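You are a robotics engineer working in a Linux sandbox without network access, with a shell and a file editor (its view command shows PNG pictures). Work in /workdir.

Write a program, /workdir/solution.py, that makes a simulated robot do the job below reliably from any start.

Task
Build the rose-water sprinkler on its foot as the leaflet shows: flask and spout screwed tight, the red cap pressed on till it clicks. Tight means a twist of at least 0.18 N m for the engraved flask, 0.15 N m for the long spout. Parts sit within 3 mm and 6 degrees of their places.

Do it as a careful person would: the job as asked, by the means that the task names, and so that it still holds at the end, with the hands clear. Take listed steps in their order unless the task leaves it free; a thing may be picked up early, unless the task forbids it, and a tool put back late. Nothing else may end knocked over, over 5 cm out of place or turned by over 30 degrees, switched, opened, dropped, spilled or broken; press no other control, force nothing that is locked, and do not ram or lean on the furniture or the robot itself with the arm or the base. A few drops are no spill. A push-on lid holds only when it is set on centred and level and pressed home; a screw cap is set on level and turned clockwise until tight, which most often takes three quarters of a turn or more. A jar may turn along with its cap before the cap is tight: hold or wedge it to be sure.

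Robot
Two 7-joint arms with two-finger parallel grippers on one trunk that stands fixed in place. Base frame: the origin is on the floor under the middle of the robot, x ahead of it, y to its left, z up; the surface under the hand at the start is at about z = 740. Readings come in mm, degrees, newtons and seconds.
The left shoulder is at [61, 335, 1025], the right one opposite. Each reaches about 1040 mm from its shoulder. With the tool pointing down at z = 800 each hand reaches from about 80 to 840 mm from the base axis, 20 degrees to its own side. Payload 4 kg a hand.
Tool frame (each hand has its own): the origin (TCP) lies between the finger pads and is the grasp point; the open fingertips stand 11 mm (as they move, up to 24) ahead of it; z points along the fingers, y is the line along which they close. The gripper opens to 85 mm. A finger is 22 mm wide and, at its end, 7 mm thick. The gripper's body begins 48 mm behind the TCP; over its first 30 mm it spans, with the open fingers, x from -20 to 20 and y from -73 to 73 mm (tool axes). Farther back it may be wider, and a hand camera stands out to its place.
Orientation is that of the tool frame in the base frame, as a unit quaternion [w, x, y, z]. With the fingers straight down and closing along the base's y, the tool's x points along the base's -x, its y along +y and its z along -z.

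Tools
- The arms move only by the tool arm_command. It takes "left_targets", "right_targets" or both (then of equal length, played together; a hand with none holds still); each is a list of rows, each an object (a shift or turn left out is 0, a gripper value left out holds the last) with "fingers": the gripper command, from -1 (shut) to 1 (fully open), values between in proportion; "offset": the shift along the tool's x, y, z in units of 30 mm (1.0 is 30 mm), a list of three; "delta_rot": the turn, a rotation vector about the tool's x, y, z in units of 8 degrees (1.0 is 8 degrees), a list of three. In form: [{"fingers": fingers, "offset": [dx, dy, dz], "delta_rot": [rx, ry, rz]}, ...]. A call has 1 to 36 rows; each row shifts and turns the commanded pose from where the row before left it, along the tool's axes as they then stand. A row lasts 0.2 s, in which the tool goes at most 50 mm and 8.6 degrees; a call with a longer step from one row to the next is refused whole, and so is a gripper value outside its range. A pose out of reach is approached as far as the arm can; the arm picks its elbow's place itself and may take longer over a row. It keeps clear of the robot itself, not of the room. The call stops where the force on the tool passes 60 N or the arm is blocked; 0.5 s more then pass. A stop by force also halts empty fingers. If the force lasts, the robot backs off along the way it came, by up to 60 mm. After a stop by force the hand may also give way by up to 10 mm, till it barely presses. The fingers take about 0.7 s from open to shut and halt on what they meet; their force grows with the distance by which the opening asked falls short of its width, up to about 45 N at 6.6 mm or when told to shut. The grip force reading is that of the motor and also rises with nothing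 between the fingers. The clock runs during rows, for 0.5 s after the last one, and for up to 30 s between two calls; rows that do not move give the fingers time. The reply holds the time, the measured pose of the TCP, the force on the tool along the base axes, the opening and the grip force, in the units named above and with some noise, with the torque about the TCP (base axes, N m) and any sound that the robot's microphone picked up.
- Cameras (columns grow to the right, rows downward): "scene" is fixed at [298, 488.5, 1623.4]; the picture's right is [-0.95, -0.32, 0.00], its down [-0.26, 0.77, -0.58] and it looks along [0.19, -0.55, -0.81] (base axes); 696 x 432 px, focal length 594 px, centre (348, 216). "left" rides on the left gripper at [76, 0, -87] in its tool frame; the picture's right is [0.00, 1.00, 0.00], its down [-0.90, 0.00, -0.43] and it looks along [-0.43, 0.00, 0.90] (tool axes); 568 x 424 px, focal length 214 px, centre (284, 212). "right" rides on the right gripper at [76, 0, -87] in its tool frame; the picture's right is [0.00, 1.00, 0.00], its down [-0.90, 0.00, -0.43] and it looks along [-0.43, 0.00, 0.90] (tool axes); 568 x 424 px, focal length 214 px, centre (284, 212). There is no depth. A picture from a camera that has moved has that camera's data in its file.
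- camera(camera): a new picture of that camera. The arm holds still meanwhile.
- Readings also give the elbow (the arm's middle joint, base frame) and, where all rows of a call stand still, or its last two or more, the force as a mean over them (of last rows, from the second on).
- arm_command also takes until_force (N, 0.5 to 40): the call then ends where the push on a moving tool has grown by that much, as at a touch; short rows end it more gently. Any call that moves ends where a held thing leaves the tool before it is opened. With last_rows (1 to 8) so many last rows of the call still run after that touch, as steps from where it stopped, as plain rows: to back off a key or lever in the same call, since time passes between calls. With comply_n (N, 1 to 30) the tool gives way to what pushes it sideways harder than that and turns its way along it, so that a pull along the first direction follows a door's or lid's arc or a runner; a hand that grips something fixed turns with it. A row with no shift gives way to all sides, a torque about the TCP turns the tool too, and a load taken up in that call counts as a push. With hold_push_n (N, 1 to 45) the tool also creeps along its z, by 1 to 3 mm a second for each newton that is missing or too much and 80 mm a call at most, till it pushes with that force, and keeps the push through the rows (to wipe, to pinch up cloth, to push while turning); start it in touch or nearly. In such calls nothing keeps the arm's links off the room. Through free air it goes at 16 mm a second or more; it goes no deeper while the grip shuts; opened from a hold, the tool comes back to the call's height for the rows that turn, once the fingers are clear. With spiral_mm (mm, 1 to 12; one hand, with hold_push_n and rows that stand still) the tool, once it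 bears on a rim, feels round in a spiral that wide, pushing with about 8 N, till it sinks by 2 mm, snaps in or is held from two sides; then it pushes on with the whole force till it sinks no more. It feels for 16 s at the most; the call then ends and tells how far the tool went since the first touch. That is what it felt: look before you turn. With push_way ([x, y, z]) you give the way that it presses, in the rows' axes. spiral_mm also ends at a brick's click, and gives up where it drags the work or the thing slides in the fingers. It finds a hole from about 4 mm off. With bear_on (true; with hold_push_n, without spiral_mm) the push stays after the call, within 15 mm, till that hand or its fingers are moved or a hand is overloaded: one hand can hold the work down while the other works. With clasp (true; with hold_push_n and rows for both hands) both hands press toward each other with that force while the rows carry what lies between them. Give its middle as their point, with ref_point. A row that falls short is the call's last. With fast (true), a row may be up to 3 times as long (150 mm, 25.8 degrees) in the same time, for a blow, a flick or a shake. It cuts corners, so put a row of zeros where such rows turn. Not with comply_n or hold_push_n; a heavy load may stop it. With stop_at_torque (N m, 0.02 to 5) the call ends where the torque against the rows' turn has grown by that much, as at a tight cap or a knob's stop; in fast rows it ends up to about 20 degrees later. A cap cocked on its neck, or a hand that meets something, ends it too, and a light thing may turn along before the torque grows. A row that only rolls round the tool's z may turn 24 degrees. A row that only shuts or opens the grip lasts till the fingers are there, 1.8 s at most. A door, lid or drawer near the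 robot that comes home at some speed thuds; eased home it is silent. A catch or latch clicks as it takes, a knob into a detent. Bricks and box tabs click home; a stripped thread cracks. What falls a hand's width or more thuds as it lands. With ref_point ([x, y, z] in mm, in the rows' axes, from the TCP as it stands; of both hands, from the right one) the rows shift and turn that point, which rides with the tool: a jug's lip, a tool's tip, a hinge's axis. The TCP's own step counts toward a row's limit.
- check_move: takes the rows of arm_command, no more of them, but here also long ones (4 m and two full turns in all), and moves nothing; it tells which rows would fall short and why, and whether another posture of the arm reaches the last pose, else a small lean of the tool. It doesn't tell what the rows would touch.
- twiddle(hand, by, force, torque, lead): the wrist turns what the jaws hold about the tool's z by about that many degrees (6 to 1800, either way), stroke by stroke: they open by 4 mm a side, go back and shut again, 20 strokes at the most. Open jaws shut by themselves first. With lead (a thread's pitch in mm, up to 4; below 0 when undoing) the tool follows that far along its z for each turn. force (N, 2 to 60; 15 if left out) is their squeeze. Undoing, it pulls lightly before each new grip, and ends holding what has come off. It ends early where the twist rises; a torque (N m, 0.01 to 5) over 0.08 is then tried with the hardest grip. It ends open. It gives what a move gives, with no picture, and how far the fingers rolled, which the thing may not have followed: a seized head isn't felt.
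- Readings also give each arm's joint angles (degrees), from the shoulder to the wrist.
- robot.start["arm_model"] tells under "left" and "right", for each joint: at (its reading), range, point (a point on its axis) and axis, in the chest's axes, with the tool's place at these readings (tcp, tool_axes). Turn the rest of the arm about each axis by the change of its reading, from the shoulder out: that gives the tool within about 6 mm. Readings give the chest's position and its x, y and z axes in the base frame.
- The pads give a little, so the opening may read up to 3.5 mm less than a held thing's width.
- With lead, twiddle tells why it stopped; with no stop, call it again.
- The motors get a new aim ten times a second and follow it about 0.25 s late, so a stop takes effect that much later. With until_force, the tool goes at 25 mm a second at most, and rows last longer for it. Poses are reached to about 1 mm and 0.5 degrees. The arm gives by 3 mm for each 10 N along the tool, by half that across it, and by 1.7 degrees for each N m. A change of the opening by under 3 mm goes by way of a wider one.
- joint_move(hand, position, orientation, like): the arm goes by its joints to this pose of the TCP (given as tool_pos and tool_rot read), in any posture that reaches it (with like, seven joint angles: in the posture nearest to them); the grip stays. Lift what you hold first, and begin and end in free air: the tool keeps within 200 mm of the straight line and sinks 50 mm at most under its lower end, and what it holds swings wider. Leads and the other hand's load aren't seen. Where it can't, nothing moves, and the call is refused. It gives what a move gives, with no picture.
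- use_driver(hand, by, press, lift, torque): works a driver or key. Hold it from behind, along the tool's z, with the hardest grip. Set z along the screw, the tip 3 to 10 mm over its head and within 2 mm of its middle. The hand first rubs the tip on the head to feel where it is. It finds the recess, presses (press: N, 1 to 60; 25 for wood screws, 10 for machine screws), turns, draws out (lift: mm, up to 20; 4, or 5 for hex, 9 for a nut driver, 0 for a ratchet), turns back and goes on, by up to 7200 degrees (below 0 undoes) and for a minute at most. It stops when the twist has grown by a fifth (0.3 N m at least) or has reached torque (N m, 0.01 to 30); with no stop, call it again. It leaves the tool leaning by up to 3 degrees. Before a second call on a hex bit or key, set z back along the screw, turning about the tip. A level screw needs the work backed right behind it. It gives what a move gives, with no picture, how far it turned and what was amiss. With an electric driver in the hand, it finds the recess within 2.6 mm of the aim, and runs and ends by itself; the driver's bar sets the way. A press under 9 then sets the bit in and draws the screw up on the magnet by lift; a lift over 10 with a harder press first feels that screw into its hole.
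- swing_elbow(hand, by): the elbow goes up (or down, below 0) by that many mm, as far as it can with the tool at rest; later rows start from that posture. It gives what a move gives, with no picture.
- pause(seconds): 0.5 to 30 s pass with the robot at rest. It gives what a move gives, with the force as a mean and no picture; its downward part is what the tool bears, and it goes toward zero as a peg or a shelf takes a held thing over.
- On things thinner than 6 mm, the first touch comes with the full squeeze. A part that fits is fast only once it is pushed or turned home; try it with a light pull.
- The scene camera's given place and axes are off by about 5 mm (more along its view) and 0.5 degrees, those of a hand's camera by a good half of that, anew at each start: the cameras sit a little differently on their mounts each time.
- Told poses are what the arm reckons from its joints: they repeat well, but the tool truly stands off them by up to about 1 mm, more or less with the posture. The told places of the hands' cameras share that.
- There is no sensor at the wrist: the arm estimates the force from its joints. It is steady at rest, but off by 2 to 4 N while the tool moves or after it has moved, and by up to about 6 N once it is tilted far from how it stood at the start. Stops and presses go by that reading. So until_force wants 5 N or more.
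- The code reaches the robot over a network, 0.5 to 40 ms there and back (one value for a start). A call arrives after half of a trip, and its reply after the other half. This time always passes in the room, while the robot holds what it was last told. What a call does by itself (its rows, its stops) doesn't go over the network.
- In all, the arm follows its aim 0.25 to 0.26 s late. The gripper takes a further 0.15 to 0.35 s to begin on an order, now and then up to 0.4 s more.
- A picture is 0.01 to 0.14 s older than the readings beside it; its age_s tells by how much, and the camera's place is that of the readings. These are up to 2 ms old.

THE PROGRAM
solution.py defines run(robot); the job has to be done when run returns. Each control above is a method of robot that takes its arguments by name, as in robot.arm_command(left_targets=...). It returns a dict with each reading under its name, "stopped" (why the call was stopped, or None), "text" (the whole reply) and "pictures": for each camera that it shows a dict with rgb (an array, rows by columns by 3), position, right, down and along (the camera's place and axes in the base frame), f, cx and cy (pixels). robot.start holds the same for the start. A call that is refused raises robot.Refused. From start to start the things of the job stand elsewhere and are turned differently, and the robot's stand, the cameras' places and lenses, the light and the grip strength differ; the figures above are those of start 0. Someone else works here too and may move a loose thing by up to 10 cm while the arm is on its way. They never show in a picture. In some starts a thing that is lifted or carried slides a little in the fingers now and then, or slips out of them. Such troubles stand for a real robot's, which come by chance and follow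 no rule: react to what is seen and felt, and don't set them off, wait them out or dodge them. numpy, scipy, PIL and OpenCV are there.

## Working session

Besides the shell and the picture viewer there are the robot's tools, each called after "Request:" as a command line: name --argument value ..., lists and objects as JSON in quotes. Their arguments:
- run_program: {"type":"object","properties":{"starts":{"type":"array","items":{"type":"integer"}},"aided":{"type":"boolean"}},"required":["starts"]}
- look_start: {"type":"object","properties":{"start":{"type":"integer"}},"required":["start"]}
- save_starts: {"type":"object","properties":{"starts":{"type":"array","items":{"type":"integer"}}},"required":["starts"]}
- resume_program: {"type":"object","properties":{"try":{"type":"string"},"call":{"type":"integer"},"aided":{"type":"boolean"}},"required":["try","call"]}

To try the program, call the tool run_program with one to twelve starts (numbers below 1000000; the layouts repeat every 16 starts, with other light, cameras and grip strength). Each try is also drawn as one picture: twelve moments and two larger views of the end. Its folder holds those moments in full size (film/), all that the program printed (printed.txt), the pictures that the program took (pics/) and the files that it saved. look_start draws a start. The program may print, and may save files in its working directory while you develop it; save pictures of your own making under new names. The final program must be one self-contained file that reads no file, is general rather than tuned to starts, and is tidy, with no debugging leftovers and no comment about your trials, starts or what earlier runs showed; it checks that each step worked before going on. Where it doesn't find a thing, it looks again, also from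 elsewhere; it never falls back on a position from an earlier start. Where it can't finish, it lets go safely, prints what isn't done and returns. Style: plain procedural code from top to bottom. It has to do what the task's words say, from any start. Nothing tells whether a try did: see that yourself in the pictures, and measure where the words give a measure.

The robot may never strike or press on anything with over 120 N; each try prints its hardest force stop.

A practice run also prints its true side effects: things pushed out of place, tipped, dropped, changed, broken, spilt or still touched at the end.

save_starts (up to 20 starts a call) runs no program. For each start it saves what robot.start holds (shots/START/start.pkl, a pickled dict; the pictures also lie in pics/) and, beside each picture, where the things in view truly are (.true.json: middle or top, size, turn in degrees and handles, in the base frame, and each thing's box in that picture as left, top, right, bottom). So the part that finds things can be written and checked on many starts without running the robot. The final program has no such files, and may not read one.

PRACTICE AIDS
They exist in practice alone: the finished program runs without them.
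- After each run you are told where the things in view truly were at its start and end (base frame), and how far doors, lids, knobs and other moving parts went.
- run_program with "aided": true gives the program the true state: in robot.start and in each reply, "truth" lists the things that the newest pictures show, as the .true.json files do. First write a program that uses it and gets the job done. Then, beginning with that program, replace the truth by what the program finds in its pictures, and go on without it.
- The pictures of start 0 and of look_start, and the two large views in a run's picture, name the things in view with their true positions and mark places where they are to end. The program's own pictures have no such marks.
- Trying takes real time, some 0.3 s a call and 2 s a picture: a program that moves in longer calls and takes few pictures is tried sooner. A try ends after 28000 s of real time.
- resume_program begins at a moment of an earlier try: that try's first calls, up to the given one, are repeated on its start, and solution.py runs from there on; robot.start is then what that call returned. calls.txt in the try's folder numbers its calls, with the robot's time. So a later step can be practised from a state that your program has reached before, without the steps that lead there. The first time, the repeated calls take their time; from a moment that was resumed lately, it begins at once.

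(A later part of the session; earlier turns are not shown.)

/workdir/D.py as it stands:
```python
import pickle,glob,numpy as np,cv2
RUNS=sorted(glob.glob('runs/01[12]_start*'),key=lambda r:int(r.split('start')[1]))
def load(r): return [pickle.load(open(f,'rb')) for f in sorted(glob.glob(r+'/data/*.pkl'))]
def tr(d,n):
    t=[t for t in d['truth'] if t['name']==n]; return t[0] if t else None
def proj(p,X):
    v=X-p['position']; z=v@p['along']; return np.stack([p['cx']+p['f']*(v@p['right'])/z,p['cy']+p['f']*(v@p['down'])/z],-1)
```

View /workdir/v/a.png

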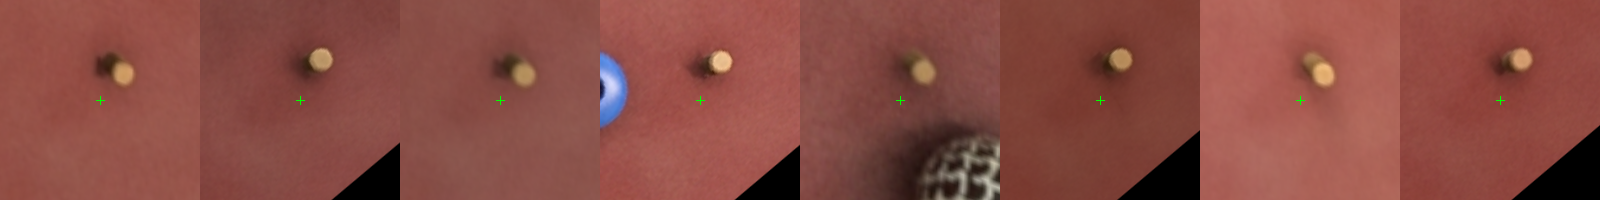

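```bash
cd /workdir && ls && cat src/a_head.py src/b_kin.py
```

```text
D.py
V.py
base.py
collect.py
crop.py
dm.py
ex1.py
ex2.py
ex3.py
ex4.py
ex5.py
ex6.py
ex7.py
lsd.py
mont.py
pics
prof.py
rect.py
runs
shots
solution.py
src
start0
t1.py
t2.py
t3.py
t4.py
t5.py
t6.py
t7.py
t8.py
t_kin.py
tab.py
v
"""Builds the rose-water sprinkler: cup, flask, ring, spout and cap go onto the foot in turn.

Lengths are in mm, angles in degrees, places in the base frame unless said otherwise.
"""
from types import SimpleNamespace

import cv2
import numpy as np
from scipy.optimize import least_squares, minimize
from scipy.spatial.transform import Rotation

HANDS = ("left", "right")
UP = np.array([0.0, 0.0, 1.0])
DOWN = np.diag([-1.0, 1.0, -1.0])
TABLE_Z = 740.0
BOARD_Z = TABLE_Z + 12.0
BOARD_HALF = np.array([120.0, 270.0])

RED_HALF = BOARD_HALF - 4.0
SOCKET_RADIUS = 50.8
SOCKET_HEIGHT = 10.0
EDGE_WEIGHTS = np.diag([1.0, 1.0, 0.5])


def new_part(name, rows, **facts):
    """A part is round; its rows are the height, radius and colour of its profile, from the middle of its base up."""
    profile = np.array([(0, 0)] + [row[:2] for row in rows], float)
    return SimpleNamespace(name=name, profile=profile, colours=np.array([row[2] for row in rows]),
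                           height=profile[:, 0].max(), radius=profile[:, 1].max(), **facts)


CUP = new_part("fluted cup", [(0, 5.7, "hole"), (0, 16.5, "brass"), (6, 20.5, "flutes"), (12, 21.5, "flutes"), (12, 5.7, "brass"), (12, 0, "hole")],
               core=10, marks=("brass",), leans=(22, 180))
FLASK = new_part("engraved flask", [(0, 12.4, "dark"), (3.6, 18, "dark"), (10.6, 24.1, "dark"), (18.5, 27.8, "scales"), (27, 29, "scales"), (35, 28.7, "scales"), (43, 26.6, "scales"), (49.4, 23.2, "scales"), (57.7, 16, "dark"), (62, 7.5, "dark"),
                                    (62, 4.6, "dark"), (81, 4.3, "brass"), (81, 0, "brass")],
                 core=29, marks=("scales", "dark"), leans=(90, 115))
RING = new_part("blue ring", [(0, 5.7, "hole"), (0, 13.7, "blue"), (2, 15, "blue"), (10, 15, "blue"), (12, 13.7, "blue"), (12, 5.7, "blue"), (12, 0, "hole")],
                core=7, marks=("blue",), leans=(35, 80))
SPOUT = new_part("long spout", [(0, 10.6, "amber"), (4, 11.8, "amber"), (20, 12.7, "amber"), (25.5, 8.5, "amber"), (59, 6.6, "amber"), (63.5, 9, "amber"), (68, 6, "amber"), (96.6, 5.6, "amber"), (99.4, 8, "amber"), (101, 7.7, "amber"),
                                (101, 4, "amber"), (108, 3.9, "amber"), (108, 0, "amber")],
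                 core=14, marks=("amber",), leans=(93,))
CAP = new_part("red cap", [(0, 4, "hole"), (0, 8.5, "red"), (3.6, 12, "red"), (14, 12, "red"), (20.6, 9.2, "red"), (23.4, 6.3, "brass"), (24, 0, "brass")],
               core=12, marks=("red", "brass"), leans=(90,))
PARTS = (CUP, FLASK, RING, SPOUT, CAP)

# ---------------------------------------------------------------- geometry and kinematics

def turn(axis, degrees):
    """Rotation matrices about an axis, for one angle or an array of them."""
    return Rotation.from_rotvec(np.radians(np.multiply.outer(degrees, np.asarray(axis, float)))).as_matrix()


def unit(v):
    return v / np.maximum(np.linalg.norm(v, axis=-1, keepdims=True), 1e-9)


def angle_between(a, b):
    return np.degrees(np.arccos(np.clip(np.sum(a * b, axis=-1), -1, 1)))


def turn_onto(a, b):
    """The least rotation that takes direction a to direction b."""
    return turn(unit(np.cross(a, b) + [1e-7, 0, 0]), angle_between(a, b))


def tool_axes(yaw, pitch=0.0):
    """The tool pointing down, leaned about its closing line by pitch and turned about the vertical by yaw."""
    return turn(UP, yaw) @ turn([0, 1, 0], pitch) @ DOWN


def read_arm(start, hand):
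    """Link lengths and joint ranges of one arm."""
    model = start["arm_model"][hand]
    points = start["chest position"] + np.array(model["point"] + [model["tcp"]]) @ np.array(start["chest axes"])
    shoulder = np.array([points[0][0], points[0][1], points[1][2]])
    lengths = np.linalg.norm(np.diff(points[[1, 3, 5, 7]], axis=0), axis=1)
    return SimpleNamespace(shoulder=shoulder, upper=lengths[0], fore=lengths[1], hand=lengths[2],
                           side=np.sign(shoulder[1]), range=np.array(model["range"]))


def forward(arm, joints):
    """Tool places and axes for rows of joint angles."""
    spin, bend = [0, 0, arm.side], [0, 1, 0]
    upper = turn(spin, -joints[:, 0]) @ turn(bend, joints[:, 1]) @ turn(spin, joints[:, 2])
    fore = upper @ turn(bend, joints[:, 3])
    axes = fore @ turn(spin, joints[:, 4]) @ turn(bend, joints[:, 5]) @ turn(spin, joints[:, 6] + 180)
    return arm.shoulder + arm.upper * upper[..., 2] + arm.fore * fore[..., 2] + arm.hand * axes[..., 2], axes


def spin_bend_spin(m, sign):
    """Angles about z, y and z that make up the rotations m; sign is that of the bend."""
    return np.degrees([np.arctan2(sign * m[:, 1, 2], sign * m[:, 0, 2]), sign * np.arccos(np.clip(m[:, 2, 2], -1, 1)),
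                       np.arctan2(sign * m[:, 2, 1], -sign * m[:, 2, 0])])


def postures(arm, places, axes, near=None):
    """The most comfortable joint angles for each tool pose, and their cost (infinite if out of reach)."""
    line = places - arm.hand * axes[..., 2] - arm.shoulder
    span = np.linalg.norm(line, axis=1, keepdims=True)
    along = line / span
    above = unit(UP - along * along[:, 2:])
    outward = arm.side * np.cross(above, along)
    cosine = np.clip((arm.upper ** 2 + span ** 2 - arm.fore ** 2) / (2 * arm.upper * span), -1, 0.9999)
    best, least = np.zeros((len(places), 7)), np.full(len(places), np.inf)
    for swivel in (-30, -15, 0, 15, 30, 45, 60):
        lift = np.cos(np.radians(swivel)) * above + np.sin(np.radians(swivel)) * outward
        upper = cosine * along + np.sqrt(1 - cosine ** 2) * lift
        fore = unit(line - arm.upper * upper)
        hinge = unit(np.cross(upper, fore))
        shoulder = spin_bend_spin(np.stack([np.cross(hinge, upper), hinge, upper], -1), 1)
        wrist_turn = np.stack([np.cross(hinge, fore), hinge, fore], 1) @ axes @ turn(UP, 180.0)
        for sign in (1, -1):
            wrist = spin_bend_spin(wrist_turn, sign)
            joints = np.stack([-arm.side * shoulder[0], shoulder[1], arm.side * shoulder[2], angle_between(upper, fore),
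                               arm.side * wrist[0], wrist[1], arm.side * wrist[2]], 1)
            room = np.minimum(joints - arm.range[:, 0], arm.range[:, 1] - joints)
            cost = abs(swivel - 15) / 40 + (np.clip(1 - room / 35, 0, 1) ** 2).sum(1) * 3
            cost += (joints[:, [0, 2, 4]] ** 2).sum(1) / 120 ** 2 + np.clip(1 - abs(joints[:, [1, 5]]) / 25, 0, 1).sum(1)
            if near is not None:
                cost += np.linalg.norm(joints - near, axis=1) / 80
            cost[(room.min(1) < 7) | (joints[:, 3] < 18)] = np.inf
            better = cost < least
            best[better], least[better] = joints[better], cost[better]
    return best, least


# ---------------------------------------------------------------- keeping clear of things

MAP_CORNER = np.array([100.0, -800.0])
MAP_CELL = 2.0
MAP_SHAPE = (500, 800)
MARGINS = (2, 4, 8, 12, 18, 26)


def tip_reach(width):
    """How far the fingertips stand ahead of the TCP; they swing on links 57 mm long."""
    return 24.3 - 57.15 * (1 - np.sqrt(1 - (width / 114.3 - 0.103) ** 2))


def box_points(x, y, z, step=9.0):
    """Points over the faces of a box, given its three ranges."""
    ticks = [np.linspace(a, b, max(2, int(np.ceil(abs(b - a) / step)) + 1)) for a, b in (x, y, z)]
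    grid = np.stack(np.meshgrid(*ticks, indexing="ij"), -1)
    on_face = np.ones(grid.shape[:3], bool)
    on_face[1:-1, 1:-1, 1:-1] = False
    return grid[on_face]


def hand_points(opening, closed_to=None):
    """Points over the hand in the tool frame, each with the height it is to keep above what is under it."""
    closed_to = opening if closed_to is None else closed_to
    tip, half = tip_reach(closed_to), opening / 2
    finger = np.vstack([box_points((-11, 11), (closed_to / 2, half + 7), (tip, tip - 5)),
                        box_points((-11, 11), (half, half + 13), (tip - 6, tip - 38))])
    links = np.vstack([box_points((-18, 18), (half, half + 30), (tip - 42, -50)),
                       box_points((-20, 20), (0, 58 + 0.18 * opening), (-50, -95))])
    around = np.radians(np.arange(0, 360, 15))
    wrist = [[r * np.cos(a), r * np.sin(a), -z] for z in range(98, 360, 14) for a in around
             for r in [40 if z < 240 else 50]]
    body = np.vstack([links, links * [1, -1, 1], wrist,
                      box_points((66, 99), (-17, 17), (-82, -118)), box_points((40, 66), (-8, 8), (-104, -130)),
                      box_points((-62, -28), (-20, 20), (-82, -121)), box_points((40, 85), (-48, 48), (-143, -172), 13)])
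    fingers = np.vstack([finger, finger * [1, -1, 1]])
    return np.vstack([np.c_[fingers, np.full(len(fingers), 0.8)], np.c_[body, np.full(len(body), 6.0)]])


def map_places():
    """The x and y of every cell of the height map."""
    return MAP_CORNER + MAP_CELL * np.moveaxis(np.indices(MAP_SHAPE), 0, -1)


def widened(heights):
    """The height map, widened sideways by each of the margins."""
    sizes = [2 * int(margin / MAP_CELL) + 1 for margin in MARGINS]
    return [cv2.dilate(heights.astype(np.float32), cv2.getStructuringElement(cv2.MORPH_ELLIPSE, (n, n))) for n in sizes]


def clearance(maps, points, places, axes):
    """For each tool pose, the widest margin that the points keep from all things (0 if none)."""
    result = np.zeros(len(places))
    for first in range(0, len(places), 200):
        batch = slice(first, first + 200)
        world = places[batch, None] + points[:, :3] @ axes[batch].transpose(0, 2, 1)
        cells = np.clip(np.rint((world[..., :2] - MAP_CORNER) / MAP_CELL).astype(int), 0, np.array(MAP_SHAPE) - 1)
        lowest = world[..., 2] - points[:, 3]
        for margin, heights in zip(MARGINS, maps):
            result[batch][(lowest >= heights[cells[..., 0], cells[..., 1]]).all(1)] = margin
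    return result


# ---------------------------------------------------------------- moving

def tool_pose(job, hand):
    w, x, y, z = job.now[hand + "_tool_rot"]
    return np.array(job.now[hand + "_tool_pos"], float), Rotation.from_quat([x, y, z, w]).as_matrix()


def send(job, hand, rows, **options):
    """Plays rows on one arm. True if nothing stopped them."""
    job.aim[hand] = None
    for first in range(0, len(rows), 36):
        job.now = job.robot.arm_command(**{hand + "_targets": rows[first:first + 36]}, **options)
        if job.now["stopped"]:
            return False
    return True


def move(job, hand, place, axes=None, step=40.0, **options):
    """Moves the tool straight to a pose. True if it got there."""
    place0, axes0 = job.aim[hand] or tool_pose(job, hand)
    axes = axes0 if axes is None else axes
    swing = Rotation.from_matrix(axes0.T @ axes).as_rotvec(degrees=True)
    count = int(max(np.linalg.norm(place - place0) / step, np.linalg.norm(swing) / 7)) + 1
    rows = [{"offset": list((place - place0) @ axes0 @ turn(swing, i / count) / count / 30),
             "delta_rot": list(swing / count / 8)} for i in range(count)]
    if not send(job, hand, rows, **options) or np.linalg.norm(tool_pose(job, hand)[0] - place) > 4:
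        return False
    job.aim[hand] = (np.array(place, float), axes)
    return True


def set_fingers(job, hand, opening):
    """Sets the opening (0 shuts with full force) and returns the width that the fingers came to."""
    aim = job.aim[hand]
    send(job, hand, [{"fingers": float(np.clip(opening / 42.5 - 1, -1, 1))}])
    job.aim[hand] = aim
    return job.now[hand + "_width"]


def raised(arm, place, axes, level):
    """The place lifted to a level, and drawn toward the shoulder where the arm would not reach it."""
    place = np.array([place[0], place[1], max(place[2], level)])
    wrist = place - arm.hand * axes[:, 2] - arm.shoulder
    most = np.sqrt(max((arm.upper + arm.fore - 14) ** 2 - wrist[2] ** 2, 0))
    place[:2] -= unit(wrist[:2]) * max(np.linalg.norm(wrist[:2]) - most, 0)
    return place


def travel(job, hand, place, axes, maps, points, joints=None):
    """Takes the tool to a pose in free air, lifting it over what stands between. True if it got there."""
    arm = job.arms[hand]
    place0, axes0 = tool_pose(job, hand)
    joints0 = np.array(job.now[hand + "_joint angles"])
    if joints is None:
        joints = postures(arm, place[None], axes[None], joints0)[0][0]
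    share = np.linspace(0, 1, 25)[:, None]
    for level in np.arange(min(place0[2], place[2]), 1130, 25):
        leave = raised(arm, place0, axes0, level) if level > place0[2] + 1 else place0
        arrive = raised(arm, place, axes, level) if level > place[2] + 1 else place
        (first, last), costs = postures(arm, np.array([leave, arrive]), np.array([axes0, axes]), np.array([joints0, joints]))
        if leave is place0 or not np.isfinite(costs[0]):
            first = joints0
        if not np.isfinite(costs[1]):
            continue
        places, turns = forward(arm, first + share * (last - first))
        places += (1 - share) * (leave - places[0]) + share * (arrive - places[-1])
        if clearance(maps, points + [0, 0, 0, 12], places, turns).min() < 18:
            continue
        if leave is not place0 and not move(job, hand, leave):
            continue
        x, y, z, w = Rotation.from_matrix(axes).as_quat()
        try:
            job.now = job.robot.joint_move(hand=hand, position=arrive.tolist(), orientation=[w, x, y, z], like=last.tolist())
        except job.robot.Refused as refusal:
            log('refused', refusal)  #DEV
            return False
        log('travel', hand, arrive, place, 'want', last, 'got', job.now[hand + '_joint angles'], job.now['time'], job.now['stopped'])  #DEV
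        job.aim[hand] = None if job.now["stopped"] else (arrive, axes)
        return not job.now["stopped"] and (arrive is place or move(job, hand, place, axes))
    log('no way', hand, place)  #DEV
    return False
```

```bash
cd /workdir && cat src/c_view.py src/d_parts.py
```

```text
# ---------------------------------------------------------------- pictures

# A tone is a pixel's log(red / green), log(green / blue) and log brightness.
GAMMA = 2.2
TO_TONES = np.array([[1, 0, 1 / 3], [-1, 1, 1 / 3], [0, -1, 1 / 3]], np.float32) / GAMMA
WOOD_TONE = np.array([0.23, 0.38, 4.9], np.float32)


def light_of(picture, gains=1.0):
    """The picture in linear light, slightly smoothed."""
    return cv2.GaussianBlur((picture["rgb"].astype(np.float32) * np.float32(gains) + 6) ** GAMMA, (0, 0), 0.7)


def white_balance(picture):
    """Gains for red, green and blue that give the table's wood its usual tone."""
    tones = np.log(light_of(picture)).reshape(-1, 3) @ TO_TONES
    red, yellow, light = tones.T
    wood = tones[(red > 0.1) & (red < 0.42) & (yellow > np.maximum(red, 0.2)) & (yellow < 0.8) & (light > 4)]
    if len(wood) < 2000:
        return np.ones(3)
    return np.exp((WOOD_TONE - np.median(wood, axis=0)) @ np.linalg.inv(TO_TONES) / GAMMA)


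def ramp(values, none, full):
    return np.clip((values - none) / (full - none), 0, 1)


def colour_maps(tones):
    """How well each pixel suits each colour of the parts, and the bare table or board."""
    red, yellow, light = np.moveaxis(tones, -1, 0)
    ground = cv2.morphologyEx(light, cv2.MORPH_OPEN, np.ones((5, 5)))
    lines = cv2.GaussianBlur(light - ground, (0, 0), 2.5)
    grey = ramp(red, 0.5, 0.38) * ramp(yellow, 0.65, 0.5) * ramp(red + yellow, -0.3, -0.1)
    dark = grey * np.maximum(ramp(ground, 4.1, 3.7), ramp(red + yellow, 0.55, 0.4) * ramp(ground, 5.0, 4.7))
    scales = grey * ramp(ground, 5.1, 4.7) * ramp(lines, 0.06, 0.16)
    amber = ramp(yellow, 0.52, 0.7)
    brass = np.maximum(amber * ramp(red, 0.75, 0.5), ramp(light, 5.3, 5.45))
    wood = ramp(abs(red - 0.26), 0.16, 0.11) * ramp(abs(yellow - 0.4), 0.19, 0.14) * (1 - scales) * (1 - dark)
    return {"amber": amber, "brass": brass, "flutes": brass, "red": ramp(red, 0.7, 0.85) * ramp(red - yellow, 0, 0.3),
            "blue": ramp(red + yellow, 0, -0.4), "dark": dark * ramp(lines, 0.35, 0.15), "hole": ramp(light, 4.9, 4.2),
            "scales": scales, "bare": np.maximum(wood, board_red(tones) * (red < 0.8))}


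def board_red(tones):
    red, yellow = tones[..., 0], tones[..., 1]
    return (red - yellow > 0.1) & (red > 0.25) & (tones[..., 2] > 3.2)


def camera_pose(view, mount=None):
    """The camera's place and axes, corrected by the shift and turn with which it sits on its mount."""
    mount = view.camera.mount if mount is None else mount
    return view.place + view.axes @ mount[:3], view.axes @ Rotation.from_rotvec(mount[3:], degrees=True).as_matrix()


def project(view, points, mount=None):
    place, axes = camera_pose(view, mount)
    local = (points - place) @ axes
    return view.centre + view.focal * local[..., :2] / np.maximum(local[..., 2:], 1.0)


def back_project(view, pixel, height):
    """The point at that height which shows at the pixel."""
    place, axes = camera_pose(view)
    ray = axes @ np.append((pixel - view.centre) / view.focal, 1)
    return place + ray * (height - place[2]) / min(ray[2], -1e-3)


def sample(image, pixels):
    """The image's values at a table of pixel places; zero outside it."""
    pixels = np.clip(np.atleast_2d(pixels), -9, 9999).astype(np.float32)
    values = cv2.remap(image, pixels.reshape(-1, *pixels.shape[-2:]), None, cv2.INTER_LINEAR)
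    return values.reshape(pixels.shape[:-1] + image.shape[2:])


def laid_flat(view, image, heights):
    """An image of the view as it lies on the height map's cells at those heights."""
    return sample(image.astype(np.float32), project(view, np.dstack([map_places(), np.zeros(MAP_SHAPE) + heights])))


def new_view(job, hand, picture):
    """A hand camera's picture with its tones and a mask of what the hand does not hide."""
    view = SimpleNamespace(camera=job.cameras[hand], place=np.array(picture["position"], float), focal=picture["f"],
                           axes=np.array([picture["right"], picture["down"], picture["along"]], float).T,
                           centre=np.array([picture["cx"], picture["cy"]]) - 0.5)
    view.light = light_of(picture, view.camera.gains)
    view.tones = np.log(view.light) @ TO_TONES
    view.colours = colour_maps(view.tones)
    view.open = np.zeros(view.tones.shape[:2], np.float32)
    view.open[2:-2, 2:-2] = 1
    place, axes = tool_pose(job, hand)
    half = job.now[hand + "_width"] / 2
    tip = tip_reach(2 * half)
    boxes = [[(-12, 12), (half, half + 9), (tip + 1, tip - 38)], [(-18, 18), (half - 4, half + 30), (tip - 40, -62)],
             [(-20, 20), (0, 75), (-48, -95)]]
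    for box in boxes:
        for side in (1, -1):
            pixels = project(view, place + box_points(*box, 200) * [1, side, 1] @ axes.T)
            cv2.fillConvexPoly(view.open, cv2.convexHull(np.rint(pixels).astype(np.int32)), 0)
    return view


def find_edges(view, points, tangents, reach, weights, inlaid=None):
    """Seeks the strongest change of tone across a model's outline, near each of its points.

    Returns the edges' pixels, the outline's normals there and the edges' strengths. With one row of
    weights only a rise of that mix of tones toward the outline's right counts. At inlaid points the
    edge is the first bright line from the left.
    """
    pixels = project(view, points)
    along = unit(project(view, points + 0.1 * tangents) - pixels)
    normals = along[:, ::-1] * [-1, 1]
    offsets = np.arange(-reach - 1.5, reach + 1.6, 0.5)
    lines = pixels[:, None] + offsets[:, None] * normals[:, None]
    light = sum(sample(view.light, lines + shift * along[:, None]) for shift in (-1, 0, 1)) + 1
    if inlaid is not None:
        light[inlaid] = np.maximum.accumulate(light[inlaid], axis=1)
    change = (light[:, 4:] - light[:, :-4]) / light.mean(1, keepdims=True) @ TO_TONES @ np.transpose(weights)
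    change = np.maximum(change[..., 0], 0) if len(weights) == 1 else np.linalg.norm(change, axis=-1)
    free = sample(view.open, lines) > 0.99
    peaks = (change[:, 1:-1] >= change[:, :-2]) & (change[:, 1:-1] > change[:, 2:]) & free[:, :-6] & free[:, 6:]
    merit = peaks * np.sqrt(change[:, 1:-1]) * np.exp(-0.5 * (offsets[3:-3] / reach) ** 2)
    rows, best = np.arange(len(pixels)), merit.argmax(1)
    before, peak, after = (change[rows, best + k] for k in range(3))
    shift = offsets[best + 3] + np.clip(0.25 * (after - before) / np.maximum(2 * peak - before - after, 1e-6), -0.5, 0.5)
    return pixels + shift[:, None] * normals, normals, peak * (merit[rows, best] > 0) * free[:, len(offsets) // 2]


# ---------------------------------------------------------------- the board and the cameras' mounts

def search_board(views):
    """The pose of the red board with the socket in it, roughly; None if the views do not show it."""
    votes = sum(laid_flat(view, view.open * (2.0 * board_red(view.tones) - 1), BOARD_Z) for view in views)
    inner, outer, socket = (cv2.boxFilter(np.clip(votes, -1, 1), -1, tuple(int(2 * h / MAP_CELL) | 1 for h in half[::-1]),
                                          normalize=False, borderType=cv2.BORDER_CONSTANT)
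                            for half in (RED_HALF, RED_HALF + 40, (42, 42)))
    match = (2 * inner - outer - 4 * socket) / (4 * RED_HALF.prod() / MAP_CELL ** 2)
    cell = np.unravel_index(match.argmax(), MAP_SHAPE)
    return np.append(map_places()[cell], np.zeros(3)) if match[cell] > 0.6 and socket[cell] < 0 else None


def board_frame(board):
    """The middle of the board's top and its axes; a board's pose is its x, y and rotation vector."""
    return np.array([board[0], board[1], BOARD_Z]), Rotation.from_rotvec(board[2:], degrees=True).as_matrix()


def board_outline(eye):
    """Points and tangents along which the red of the board ends as seen from the eye, all in the board's frame."""
    rim = np.array([[1, 1], [1, -1], [-1, -1], [-1, 1]]) * RED_HALF
    socket = turn(UP, np.arange(0, 360, 60))[:, :2, 0] * SOCKET_RADIUS
    points, tangents = [], []
    for corners, count in ((rim, 24), (socket, 10)):
        for a, b in zip(corners, np.roll(corners, -1, 0)):
            far_wall = corners is socket and (eye[:2] - a) @ (a + b) < 0
            points.append(np.c_[a + np.linspace(0.08, 0.92, count)[:, None] * (b - a), np.full(count, SOCKET_HEIGHT * far_wall)])
            tangents.append(np.tile(np.append(unit(b - a), 0), (count, 1)))
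    return np.vstack(points), np.vstack(tangents)


def fit_board(views, board, reaches, calibrate=False):
    """Fits the board's pose to its edges in the views of one camera, and that camera's mount too if asked.

    Returns the pose and how many of the edge points agree with it, for each view.
    """
    camera, start, tilt = views[0].camera, board, 0.5 if calibrate else 0.02
    for reach in reaches:
        middle, axes = board_frame(board)
        found = []
        for view in views:
            points, tangents = board_outline((camera_pose(view)[0] - middle) @ axes)
            pixels, normals, strength = find_edges(view, middle + points @ axes.T, tangents @ axes.T, reach, [[1, -1, 0]])
            keep = (strength > 0.1) & board_red(sample(view.tones, pixels + 3 * normals))
            trust = np.where(np.linalg.norm(points, axis=1) < 60, 1.0, 0.5)
            found.append((view, points[keep], pixels[keep], (normals * trust[:, None])[keep]))

        def misses(values):
            middle, axes = board_frame(values[:5])
            mount = values[5:] if calibrate else camera.mount
            errors = [np.sum((project(view, middle + points @ axes.T, mount) - pixels) * normals, 1)
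                      for view, points, pixels, normals in found]
            return np.concatenate(errors + [(values[:5] - start) / [50, 50, tilt, tilt, 20], mount / [10, 10, 10, 1, 1, 1]])

        fit = least_squares(misses, np.append(board, camera.mount if calibrate else []), loss="cauchy", f_scale=reach / 8)
        board = fit.x[:5]
        if calibrate:
            camera.mount = fit.x[5:]
    fit_board.last = (fit.fun[:-11], found)  #DEV
    return board, np.sum(abs(fit.fun[:-11]) < 0.5) / len(views)


# ---------------------------------------------------------------- finding the parts

def frame_about(axis, toward):
    """Rows x, y, z of a frame whose z is the axis and whose x leans toward the given direction."""
    side = unit(np.cross(axis, toward) + [1e-6, 2e-6, 0])
    return np.array([np.cross(side, axis), side, axis])


def radius_at(part, heights):
    side = part.profile[np.argmax(part.profile[:, 0] > 0) - 1:]
    return np.interp(heights, side[:, 0], side[:, 1], left=0, right=0)


def unhidden(part, points, eye):
    """Which points of a part, in its own frame, the part does not hide from the eye."""
    steps = points[:, None] + np.geomspace(2, 90, 24)[:, None] * unit(eye - points)[:, None]
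    return (np.linalg.norm(steps[..., :2], axis=-1) > radius_at(part, steps[..., 2]) - 0.3).all(1)


def seen_shape(part, pose, view):
    """What shows of a part: its outline and colour borders as points and tangents, and its faces.

    The faces come as points, the areas that they stand for in the picture, and their colours.
    """
    eye = camera_pose(view)[0] - pose.place
    frame = frame_about(pose.axis, eye)
    eye = frame @ eye
    z, r = part.profile.T
    dz, dr = np.diff(z), np.diff(r)
    angles = np.arange(0, 360, 10)
    outward = turn(UP, angles)[:, :, 0]
    facing = dz[:, None] * (outward @ eye - r[:-1, None]) - (dr * (eye[2] - z[:-1]))[:, None]
    front = facing > 0
    vague, scales = np.isin(part.colours, ("flutes", "scales")), part.colours == "scales"
    border = (part.colours[1:] != part.colours[:-1])[:, None] & front[1:] & front[:-1]
    ridge = ((dz[1:] * dr[:-1] > dr[1:] * dz[:-1]) & ~(vague[1:] & vague[:-1]))[:, None] & (front[1:] != front[:-1])
    k, j = np.nonzero((border | ridge) & (np.arange(36) % np.ceil(12 / r[1:-1, None]) == 0))
    points = [r[k + 1, None] * outward[j] + z[k + 1, None] * UP]
    tangents = [np.cross(UP, outward[j]) * np.where(scales[k], 1, -1)[:, None]]
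    inlaid = (scales[k] | scales[k + 1]) & border[k, j]
    for k in np.nonzero(front.any(1) & ~front.all(1) & ~vague)[0]:
        grazing = np.degrees(np.arccos(np.clip((r[k] + dr[k] * (eye[2] - z[k]) / dz[k]) / eye[0], -1, 1)))
        count = int(np.hypot(dz[k], dr[k]) / 2.5 + 0.6)
        for out in turn(UP, [grazing, -grazing])[:, :, 0]:
            along = dr[k] * out + dz[k] * UP
            points.append(r[k] * out + z[k] * UP + (np.arange(count)[:, None] + 0.5) / max(count, 1) * along)
            tangents.append(np.tile(unit(along), (count, 1)))
    points, tangents = np.vstack(points), np.vstack(tangents)
    inlaid, shown = np.pad(inlaid, (0, len(points) - len(inlaid))), unhidden(part, points, eye)
    k, j = np.nonzero(front)
    share = 0.2 + 0.3 * (j % 3)
    faces = (r[k] + share * dr[k])[:, None] * outward[j] + (z[k] + share * dz[k])[:, None] * UP
    areas = facing[k, j] * (r[k] + share * dr[k]) * unhidden(part, faces, eye)
    return SimpleNamespace(points=points[shown] @ frame, tangents=tangents[shown] @ frame, inlaid=inlaid[shown],
                           faces=faces @ frame, areas=areas, colours=part.colours[k])


def fit_pose(part, pose, views, reaches, sway, rise):
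    """Draws a part's pose onto the edges in the views.

    sway and rise are how far its axis may be expected to turn and its height to change.
    """
    first, middle = pose, part.core
    prior = np.diag(3 / np.array([50, 50, rise, sway, sway]))
    for reach in reaches:
        across = frame_about(pose.axis, UP)[:2]
        rows, errors, counts = [], [], []
        for view in views:
            shape = seen_shape(part, pose, view)
            points = pose.place + shape.points
            edges, normals, strength = find_edges(view, points, shape.tangents, reach, EDGE_WEIGHTS, shape.inlaid)
            pixels, lever = project(view, points), shape.points - middle * pose.axis
            moves = list(np.eye(3)) + [np.cross(np.radians(a), lever) for a in across]
            slopes = np.stack([np.sum((project(view, points + 0.1 * m) - pixels) * normals, 1) * 10 for m in moves], 1)
            trust = ramp(strength, 0.04, 0.25)
            rows.append(np.c_[slopes, trust])
            errors.append(np.sum((edges - pixels) * normals, 1))
            counts.append(sample(view.open, pixels) > 0.99)
        (slopes, trust), errors = np.hsplit(np.vstack(rows), [5]), np.concatenate(errors)
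        drift = pose.place + middle * pose.axis - first.place - middle * first.axis
        wanted = -prior @ np.append(drift, np.degrees(across @ np.cross(first.axis, pose.axis)))
        step = np.zeros(5)
        for scale in (reach, reach / 2, reach / 4, reach / 4):
            weights = np.sqrt(trust[:, 0]) / (1 + ((errors - slopes @ step) / scale) ** 2)
            step = np.linalg.lstsq(np.vstack([slopes * weights[:, None], prior]), np.append(errors * weights, wanted), rcond=None)[0]
        axis = Rotation.from_rotvec(step[3:] @ across, degrees=True).apply(pose.axis)
        pose = SimpleNamespace(place=pose.place + step[:3] + middle * (pose.axis - axis), axis=axis)
    pose.support = np.sum(trust[:, 0] * np.exp(-(errors - slopes @ step) ** 2)) / max(np.concatenate(counts).sum(), 20)
    return pose


def colour_match(part, pose, views):
    """How well the views show the part's colours where that pose puts them, from 0 to 1."""
    matched, total = 0.0, 0.0
    for view in views:
        shape = seen_shape(part, pose, view)
        pixels = project(view, pose.place + shape.faces)
        shares = shape.areas / shape.areas.sum() * sample(view.open, pixels)
        for colour in set(shape.colours):
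            area = shares * (shape.colours == colour)
            weight = np.sqrt(area.sum())
            matched += area @ sample(view.colours[colour], pixels) / max(weight, 1e-6)
            total += weight
    return matched / max(total, 0.8)


def ground(job, places):
    """The height of the table, the board or its socket under places."""
    middle, axes = board_frame(job.board)
    local = (places[..., :2] - middle[:2]) @ axes[:2, :2]
    socket = abs(local @ turn(UP, [30, 90, 150])[:, :2, 0].T).max(-1) < SOCKET_RADIUS * np.cos(np.pi / 6)
    return np.where((abs(local) < BOARD_HALF).all(-1), BOARD_Z + SOCKET_HEIGHT * socket, TABLE_Z)


def disc_mean(image, radius):
    size = int(2 * radius / MAP_CELL) | 1
    disc = cv2.getStructuringElement(cv2.MORPH_ELLIPSE, (size, size)).astype(np.float32)
    return cv2.filter2D(image, -1, disc / disc.sum())


def likely_places(job, part, views):
    """Where patches of the part's colours and size show with bare ground round them, the best first."""
    heights = ground(job, map_places()) + part.core
    layers = sum(laid_flat(view, np.dstack([np.max([view.colours[name] for name in part.marks], 0), view.colours[part.marks[0]],
                                            view.colours["bare"], view.open]) * view.open[..., None], heights) for view in views)
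    inner, middle, outer = (disc_mean(layers, part.radius + more) for more in (0, 12, 45))
    inner, middle, outer = (means / (means[..., 3:] + 0.2) for means in (inner, middle, outer))
    merit = (np.minimum(inner[..., 0], 4 * inner[..., 1]) - 0.4 * middle[..., 0]) * (outer[..., 2] + 0.3)
    offsets = map_places() - job.board[:2]
    merit /= 1 + np.linalg.norm(np.maximum(abs(offsets) - BOARD_HALF - 100, 0), axis=-1) / 100
    merit[np.linalg.norm(offsets, axis=-1) < 36] = 0
    places = []
    while merit.max() > 0.15 and len(places) < 4:
        cell = np.unravel_index(merit.argmax(), MAP_SHAPE)
        places.append(np.append(map_places()[cell], heights[cell]))
        log('   peak', part.name, places[-1], '%.2f' % merit.max())  #DEV
        merit[np.linalg.norm(map_places() - places[-1][:2], axis=-1) < part.radius + 12] = 0
    return places


def showing(views, point):
    """Those of the views that show a point, the nearest first."""
    views = [view for view in views if sample(view.open, project(view, point))[0] > 0.99]
    return sorted(views, key=lambda view: np.linalg.norm(view.place - point))


def judged(part, pose, views):
    pose.merit = colour_match(part, pose, views) * pose.support
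    return pose


def locate(job, part, views):
    """The pose, upright or fallen, that best explains a loose part in the views; None if none does."""
    found = []
    for core in likely_places(job, part, views):
        near = showing(views, core)[:3]
        if not near:
            continue
        on_step = np.ptp(ground(job, core + turn(UP, np.arange(0, 360, 30))[:, :, 0] * (part.radius + 2))) > 5
        axes = [turn(UP, yaw) @ turn([0, 1, 0], lean) @ UP for lean in part.leans if on_step or lean > 60
                for yaw in np.arange(0, 360 if lean < 180 else 1, min(45, 700 / part.height))]
        guesses = sorted((SimpleNamespace(place=core - part.core * axis, axis=axis) for axis in axes),
                         key=lambda guess: -colour_match(part, guess, near))
        reaches = np.maximum(np.array([9, 7, 5, 3, 2, 1, 1]) * near[0].focal / np.linalg.norm(near[0].place - core), 2).round()
        upright = judged(part, fit_pose(part, SimpleNamespace(place=core - part.core * UP, axis=UP), near, reaches, 0.5, 2), near)
        upright.merit *= 0.85 if on_step and core[2] - part.core < BOARD_Z else 1.15
        fallen = [judged(part, fit_pose(part, guess, near, reaches, 15, 4), near) for guess in guesses[:3]]
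        found += [upright] + [pose for pose in fallen if on_step or pose.axis[2] < 0.6]
        log('   fits', ['%.0f:%.2f' % (angle_between(f.axis, UP), f.merit) for f in found[-4:]])  #DEV
    best = max(found, key=lambda pose: pose.merit, default=None)
    return best if best and best.merit > 0.2 else None
```

```bash
cd /workdir && cat src/dev.py collect.py V.py
```

```text
import pickle as _pk, os as _os
np.set_printoptions(precision=1, suppress=True, linewidth=200)
_LOG = open('log.txt', 'w')
def log(*a):
    print(*a, file=_LOG, flush=True)
_N = [0]
def keep(job, hand, reply, tag):
    _N[0] += 1
    _os.makedirs('data', exist_ok=True)
    pic = reply['pictures'][hand]
    _pk.dump(dict(tag=tag, hand=hand, pic=pic, truth=reply.get('truth'), pose=tool_pose(job, hand), width=job.now[hand + '_width'], time=job.now['time']), open('data/%03d.pkl' % _N[0], 'wb'))
    log('pic', _N[0], hand, tag)
def true_heights(T, skip=None):
    xy = map_places(); H = np.full(MAP_SHAPE, TABLE_Z)
    F = np.array(T['sprinkler foot'][0]['centre'][:2])
    H[(abs(xy - F) < BOARD_HALF).all(-1)] = BOARD_Z
    H[np.linalg.norm(xy - F, axis=-1) < 54] = 762
    for n, l in T.items():
        for t in l:
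            if 'size' not in t: continue
            c = np.array(t['centre'][:2])
            if n == 'sprinkler leaflet':
                a = np.radians(t['yaw']); e = np.array([np.cos(a), np.sin(a)]); f = np.array([-e[1], e[0]])
                d = (xy - c) @ f + 100
                H = np.where((abs((xy - c) @ e) < 215) & (d > 0), np.maximum(H, TABLE_Z + np.minimum(d * 1.96, 270)), H)
            elif n in ('tumbler', 'long spout', 'engraved flask', 'red cap', 'blue ring', 'fluted cup', 'sprinkler foot') and n != skip:
                m = np.linalg.norm(xy - c, axis=-1) < t['size'][0] / 2 + (15 if t['tilt'] > 50 else 0)
                H[m] = np.maximum(H[m], t['foot_top_z'][1])
    return H
def run(robot):
    job = SimpleNamespace(robot=robot, now=robot.start, aim=dict.fromkeys(HANDS), arms={h: read_arm(robot.start, h) for h in HANDS})
    T = {}
    def upd(tr):
        N = {}
        for t in tr: N.setdefault(t['name'], []).append(t)
        for n in N:
            if n != 'tumbler' or len(N[n]) >= len(T.get(n, [])): T[n] = N[n]
    upd(robot.start['truth'])
    def snap(h, tag):
        r = robot.camera(camera=h); keep(job, h, r, tag); upd(r['truth'])
    for h in HANDS: keep(job, h, robot.start, 'start')
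    F = np.array(T['sprinkler foot'][0]['centre']); F[2] = 0
    pts = hand_points(85)
    def go(h, p, R):
        return travel(job, h, np.array(p, float), R, widened(true_heights(T)), pts)
    def park(h):
        s = job.arms[h].side
        go(h, [330, s * 470, 1020], tool_axes(s * 60))
    for h in HANDS:
        s = job.arms[h].side
        go(h, F + [10, s * 170, 1020], tool_axes(0, -4)); snap(h, 'survey')
    park('left')
    done = set()
    for h in ('right', 'left'):
        arm = job.arms[h]; s = arm.side
        for yaw, z in [(20, 985), (20, 885), (140, 885), (260, 885)]:
            R = tool_axes(s * yaw)
            go(h, F + [0, 0, z], R); snap(h, 'foot')
        for n in ('fluted cup', 'engraved flask', 'blue ring', 'red cap', 'long spout'):
            c = np.array(T[n][0]['centre'])
            if n in done or (h == 'right' and c[1] > 0): continue
            done.add(n)
            used = []
            for k, ups in enumerate([(110, 140), (70, 90, 110), (25, 40)]):
                if k == 2 and n == 'long spout': continue
                maps = widened(true_heights(T))
                c = np.array(T[n][0]['centre']); top = T[n][0]['foot_top_z'][1]
                C = [(y, u, b) for y in range(0, 360, 15) for u in ups for b in ((0,) if k == 2 else (25,))]
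                R = np.array([tool_axes(y) for y, u, b in C])
                P = np.array([[c[0], c[1], (top if k == 2 else min(top, c[2] + 20)) + u] for y, u, b in C]) - R[:, :, 0] * np.array([[b] for y, u, b in C])
                q, cost = postures(arm, P, R, np.array(job.now[h + '_joint angles']))
                cl = clearance(maps, pts, P, R)
                cost = cost + np.where(cl < 12, np.inf, 0) + np.array([u / 20 for y, u, b in C])
                for y0 in used[-1:]:
                    cost += np.array([max(0, 110 - abs((y - y0 + 180) % 360 - 180)) / 10 for y, u, b in C])
                i = np.argmin(cost)
                if not np.isfinite(cost[i]):
                    log('no view', n, k); continue
                used.append(C[i][0])
                if travel(job, h, P[i], R[i], maps, pts, q[i]): snap(h, n)
        park(h)
import glob
from D import *
import sys
log=print; import os; GAM=float(os.environ.get("GAM",1))
for f in sorted(glob.glob('src/[a-d]_*.py')): exec(compile(open(f).read(),f,'exec'))
np.set_printoptions(precision=2,suppress=True,linewidth=200)
def mkjob(D):
    job=SimpleNamespace(cameras={d['hand']:SimpleNamespace(mount=np.zeros(6),gains=white_balance(d['pic'])) for d in D[:2]})
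    return job
def mkview(job,d):
    h=d['hand']; x,y,z,w=Rotation.from_matrix(d['pose'][1]).as_quat()
    job.now={h+'_tool_pos':d['pose'][0],h+'_tool_rot':[w,x,y,z],h+'_width':d['width']}
    v=new_view(job,h,d['pic']); v.d=d; v.rgb=d['pic']['rgb']; return v
def calibrated(r):
    D=load(r); job=mkjob(D); V=[mkview(job,d) for d in D]
    b=search_board(V[:2]); job.boards={}
    for h in HANDS:
        job.boards[h],n=fit_board([v for v in V if v.d['hand']==h and v.d['tag']=='foot'],b,(14,8,4,2,2),True)
    return job,V
def tile(v,part,pose,half=60,size=280,text='',draw=True):
    c=project(v,pose.place+pose.axis*part.height/2); s=size/(2*half)
    M=np.array([[s,0,size/2-s*c[0]],[0,s,size/2-s*c[1]]])
    im=cv2.warpAffine(v.rgb[:,:,::-1],M,(size,size),flags=cv2.INTER_CUBIC)
    if draw:
        q=project(v,pose.place+seen_shape(part,pose,v).points)*s+M[:,2]
        for x,y in q: cv2.circle(im,(int(x*16),int(y*16)),14,(0,255,0),-1,cv2.LINE_AA,4)
    cv2.putText(im,text,(3,12),0,.42,(0,255,255),1); return im
def sheet(ims,cols,out='v/a.png'):
    ims=list(ims)
    while len(ims)%cols: ims.append(ims[0]*0)
    cv2.imwrite(out,np.vstack([np.hstack(ims[i:i+cols]) for i in range(0,len(ims),cols)]))
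BY={p.name:p for p in PARTS}
```

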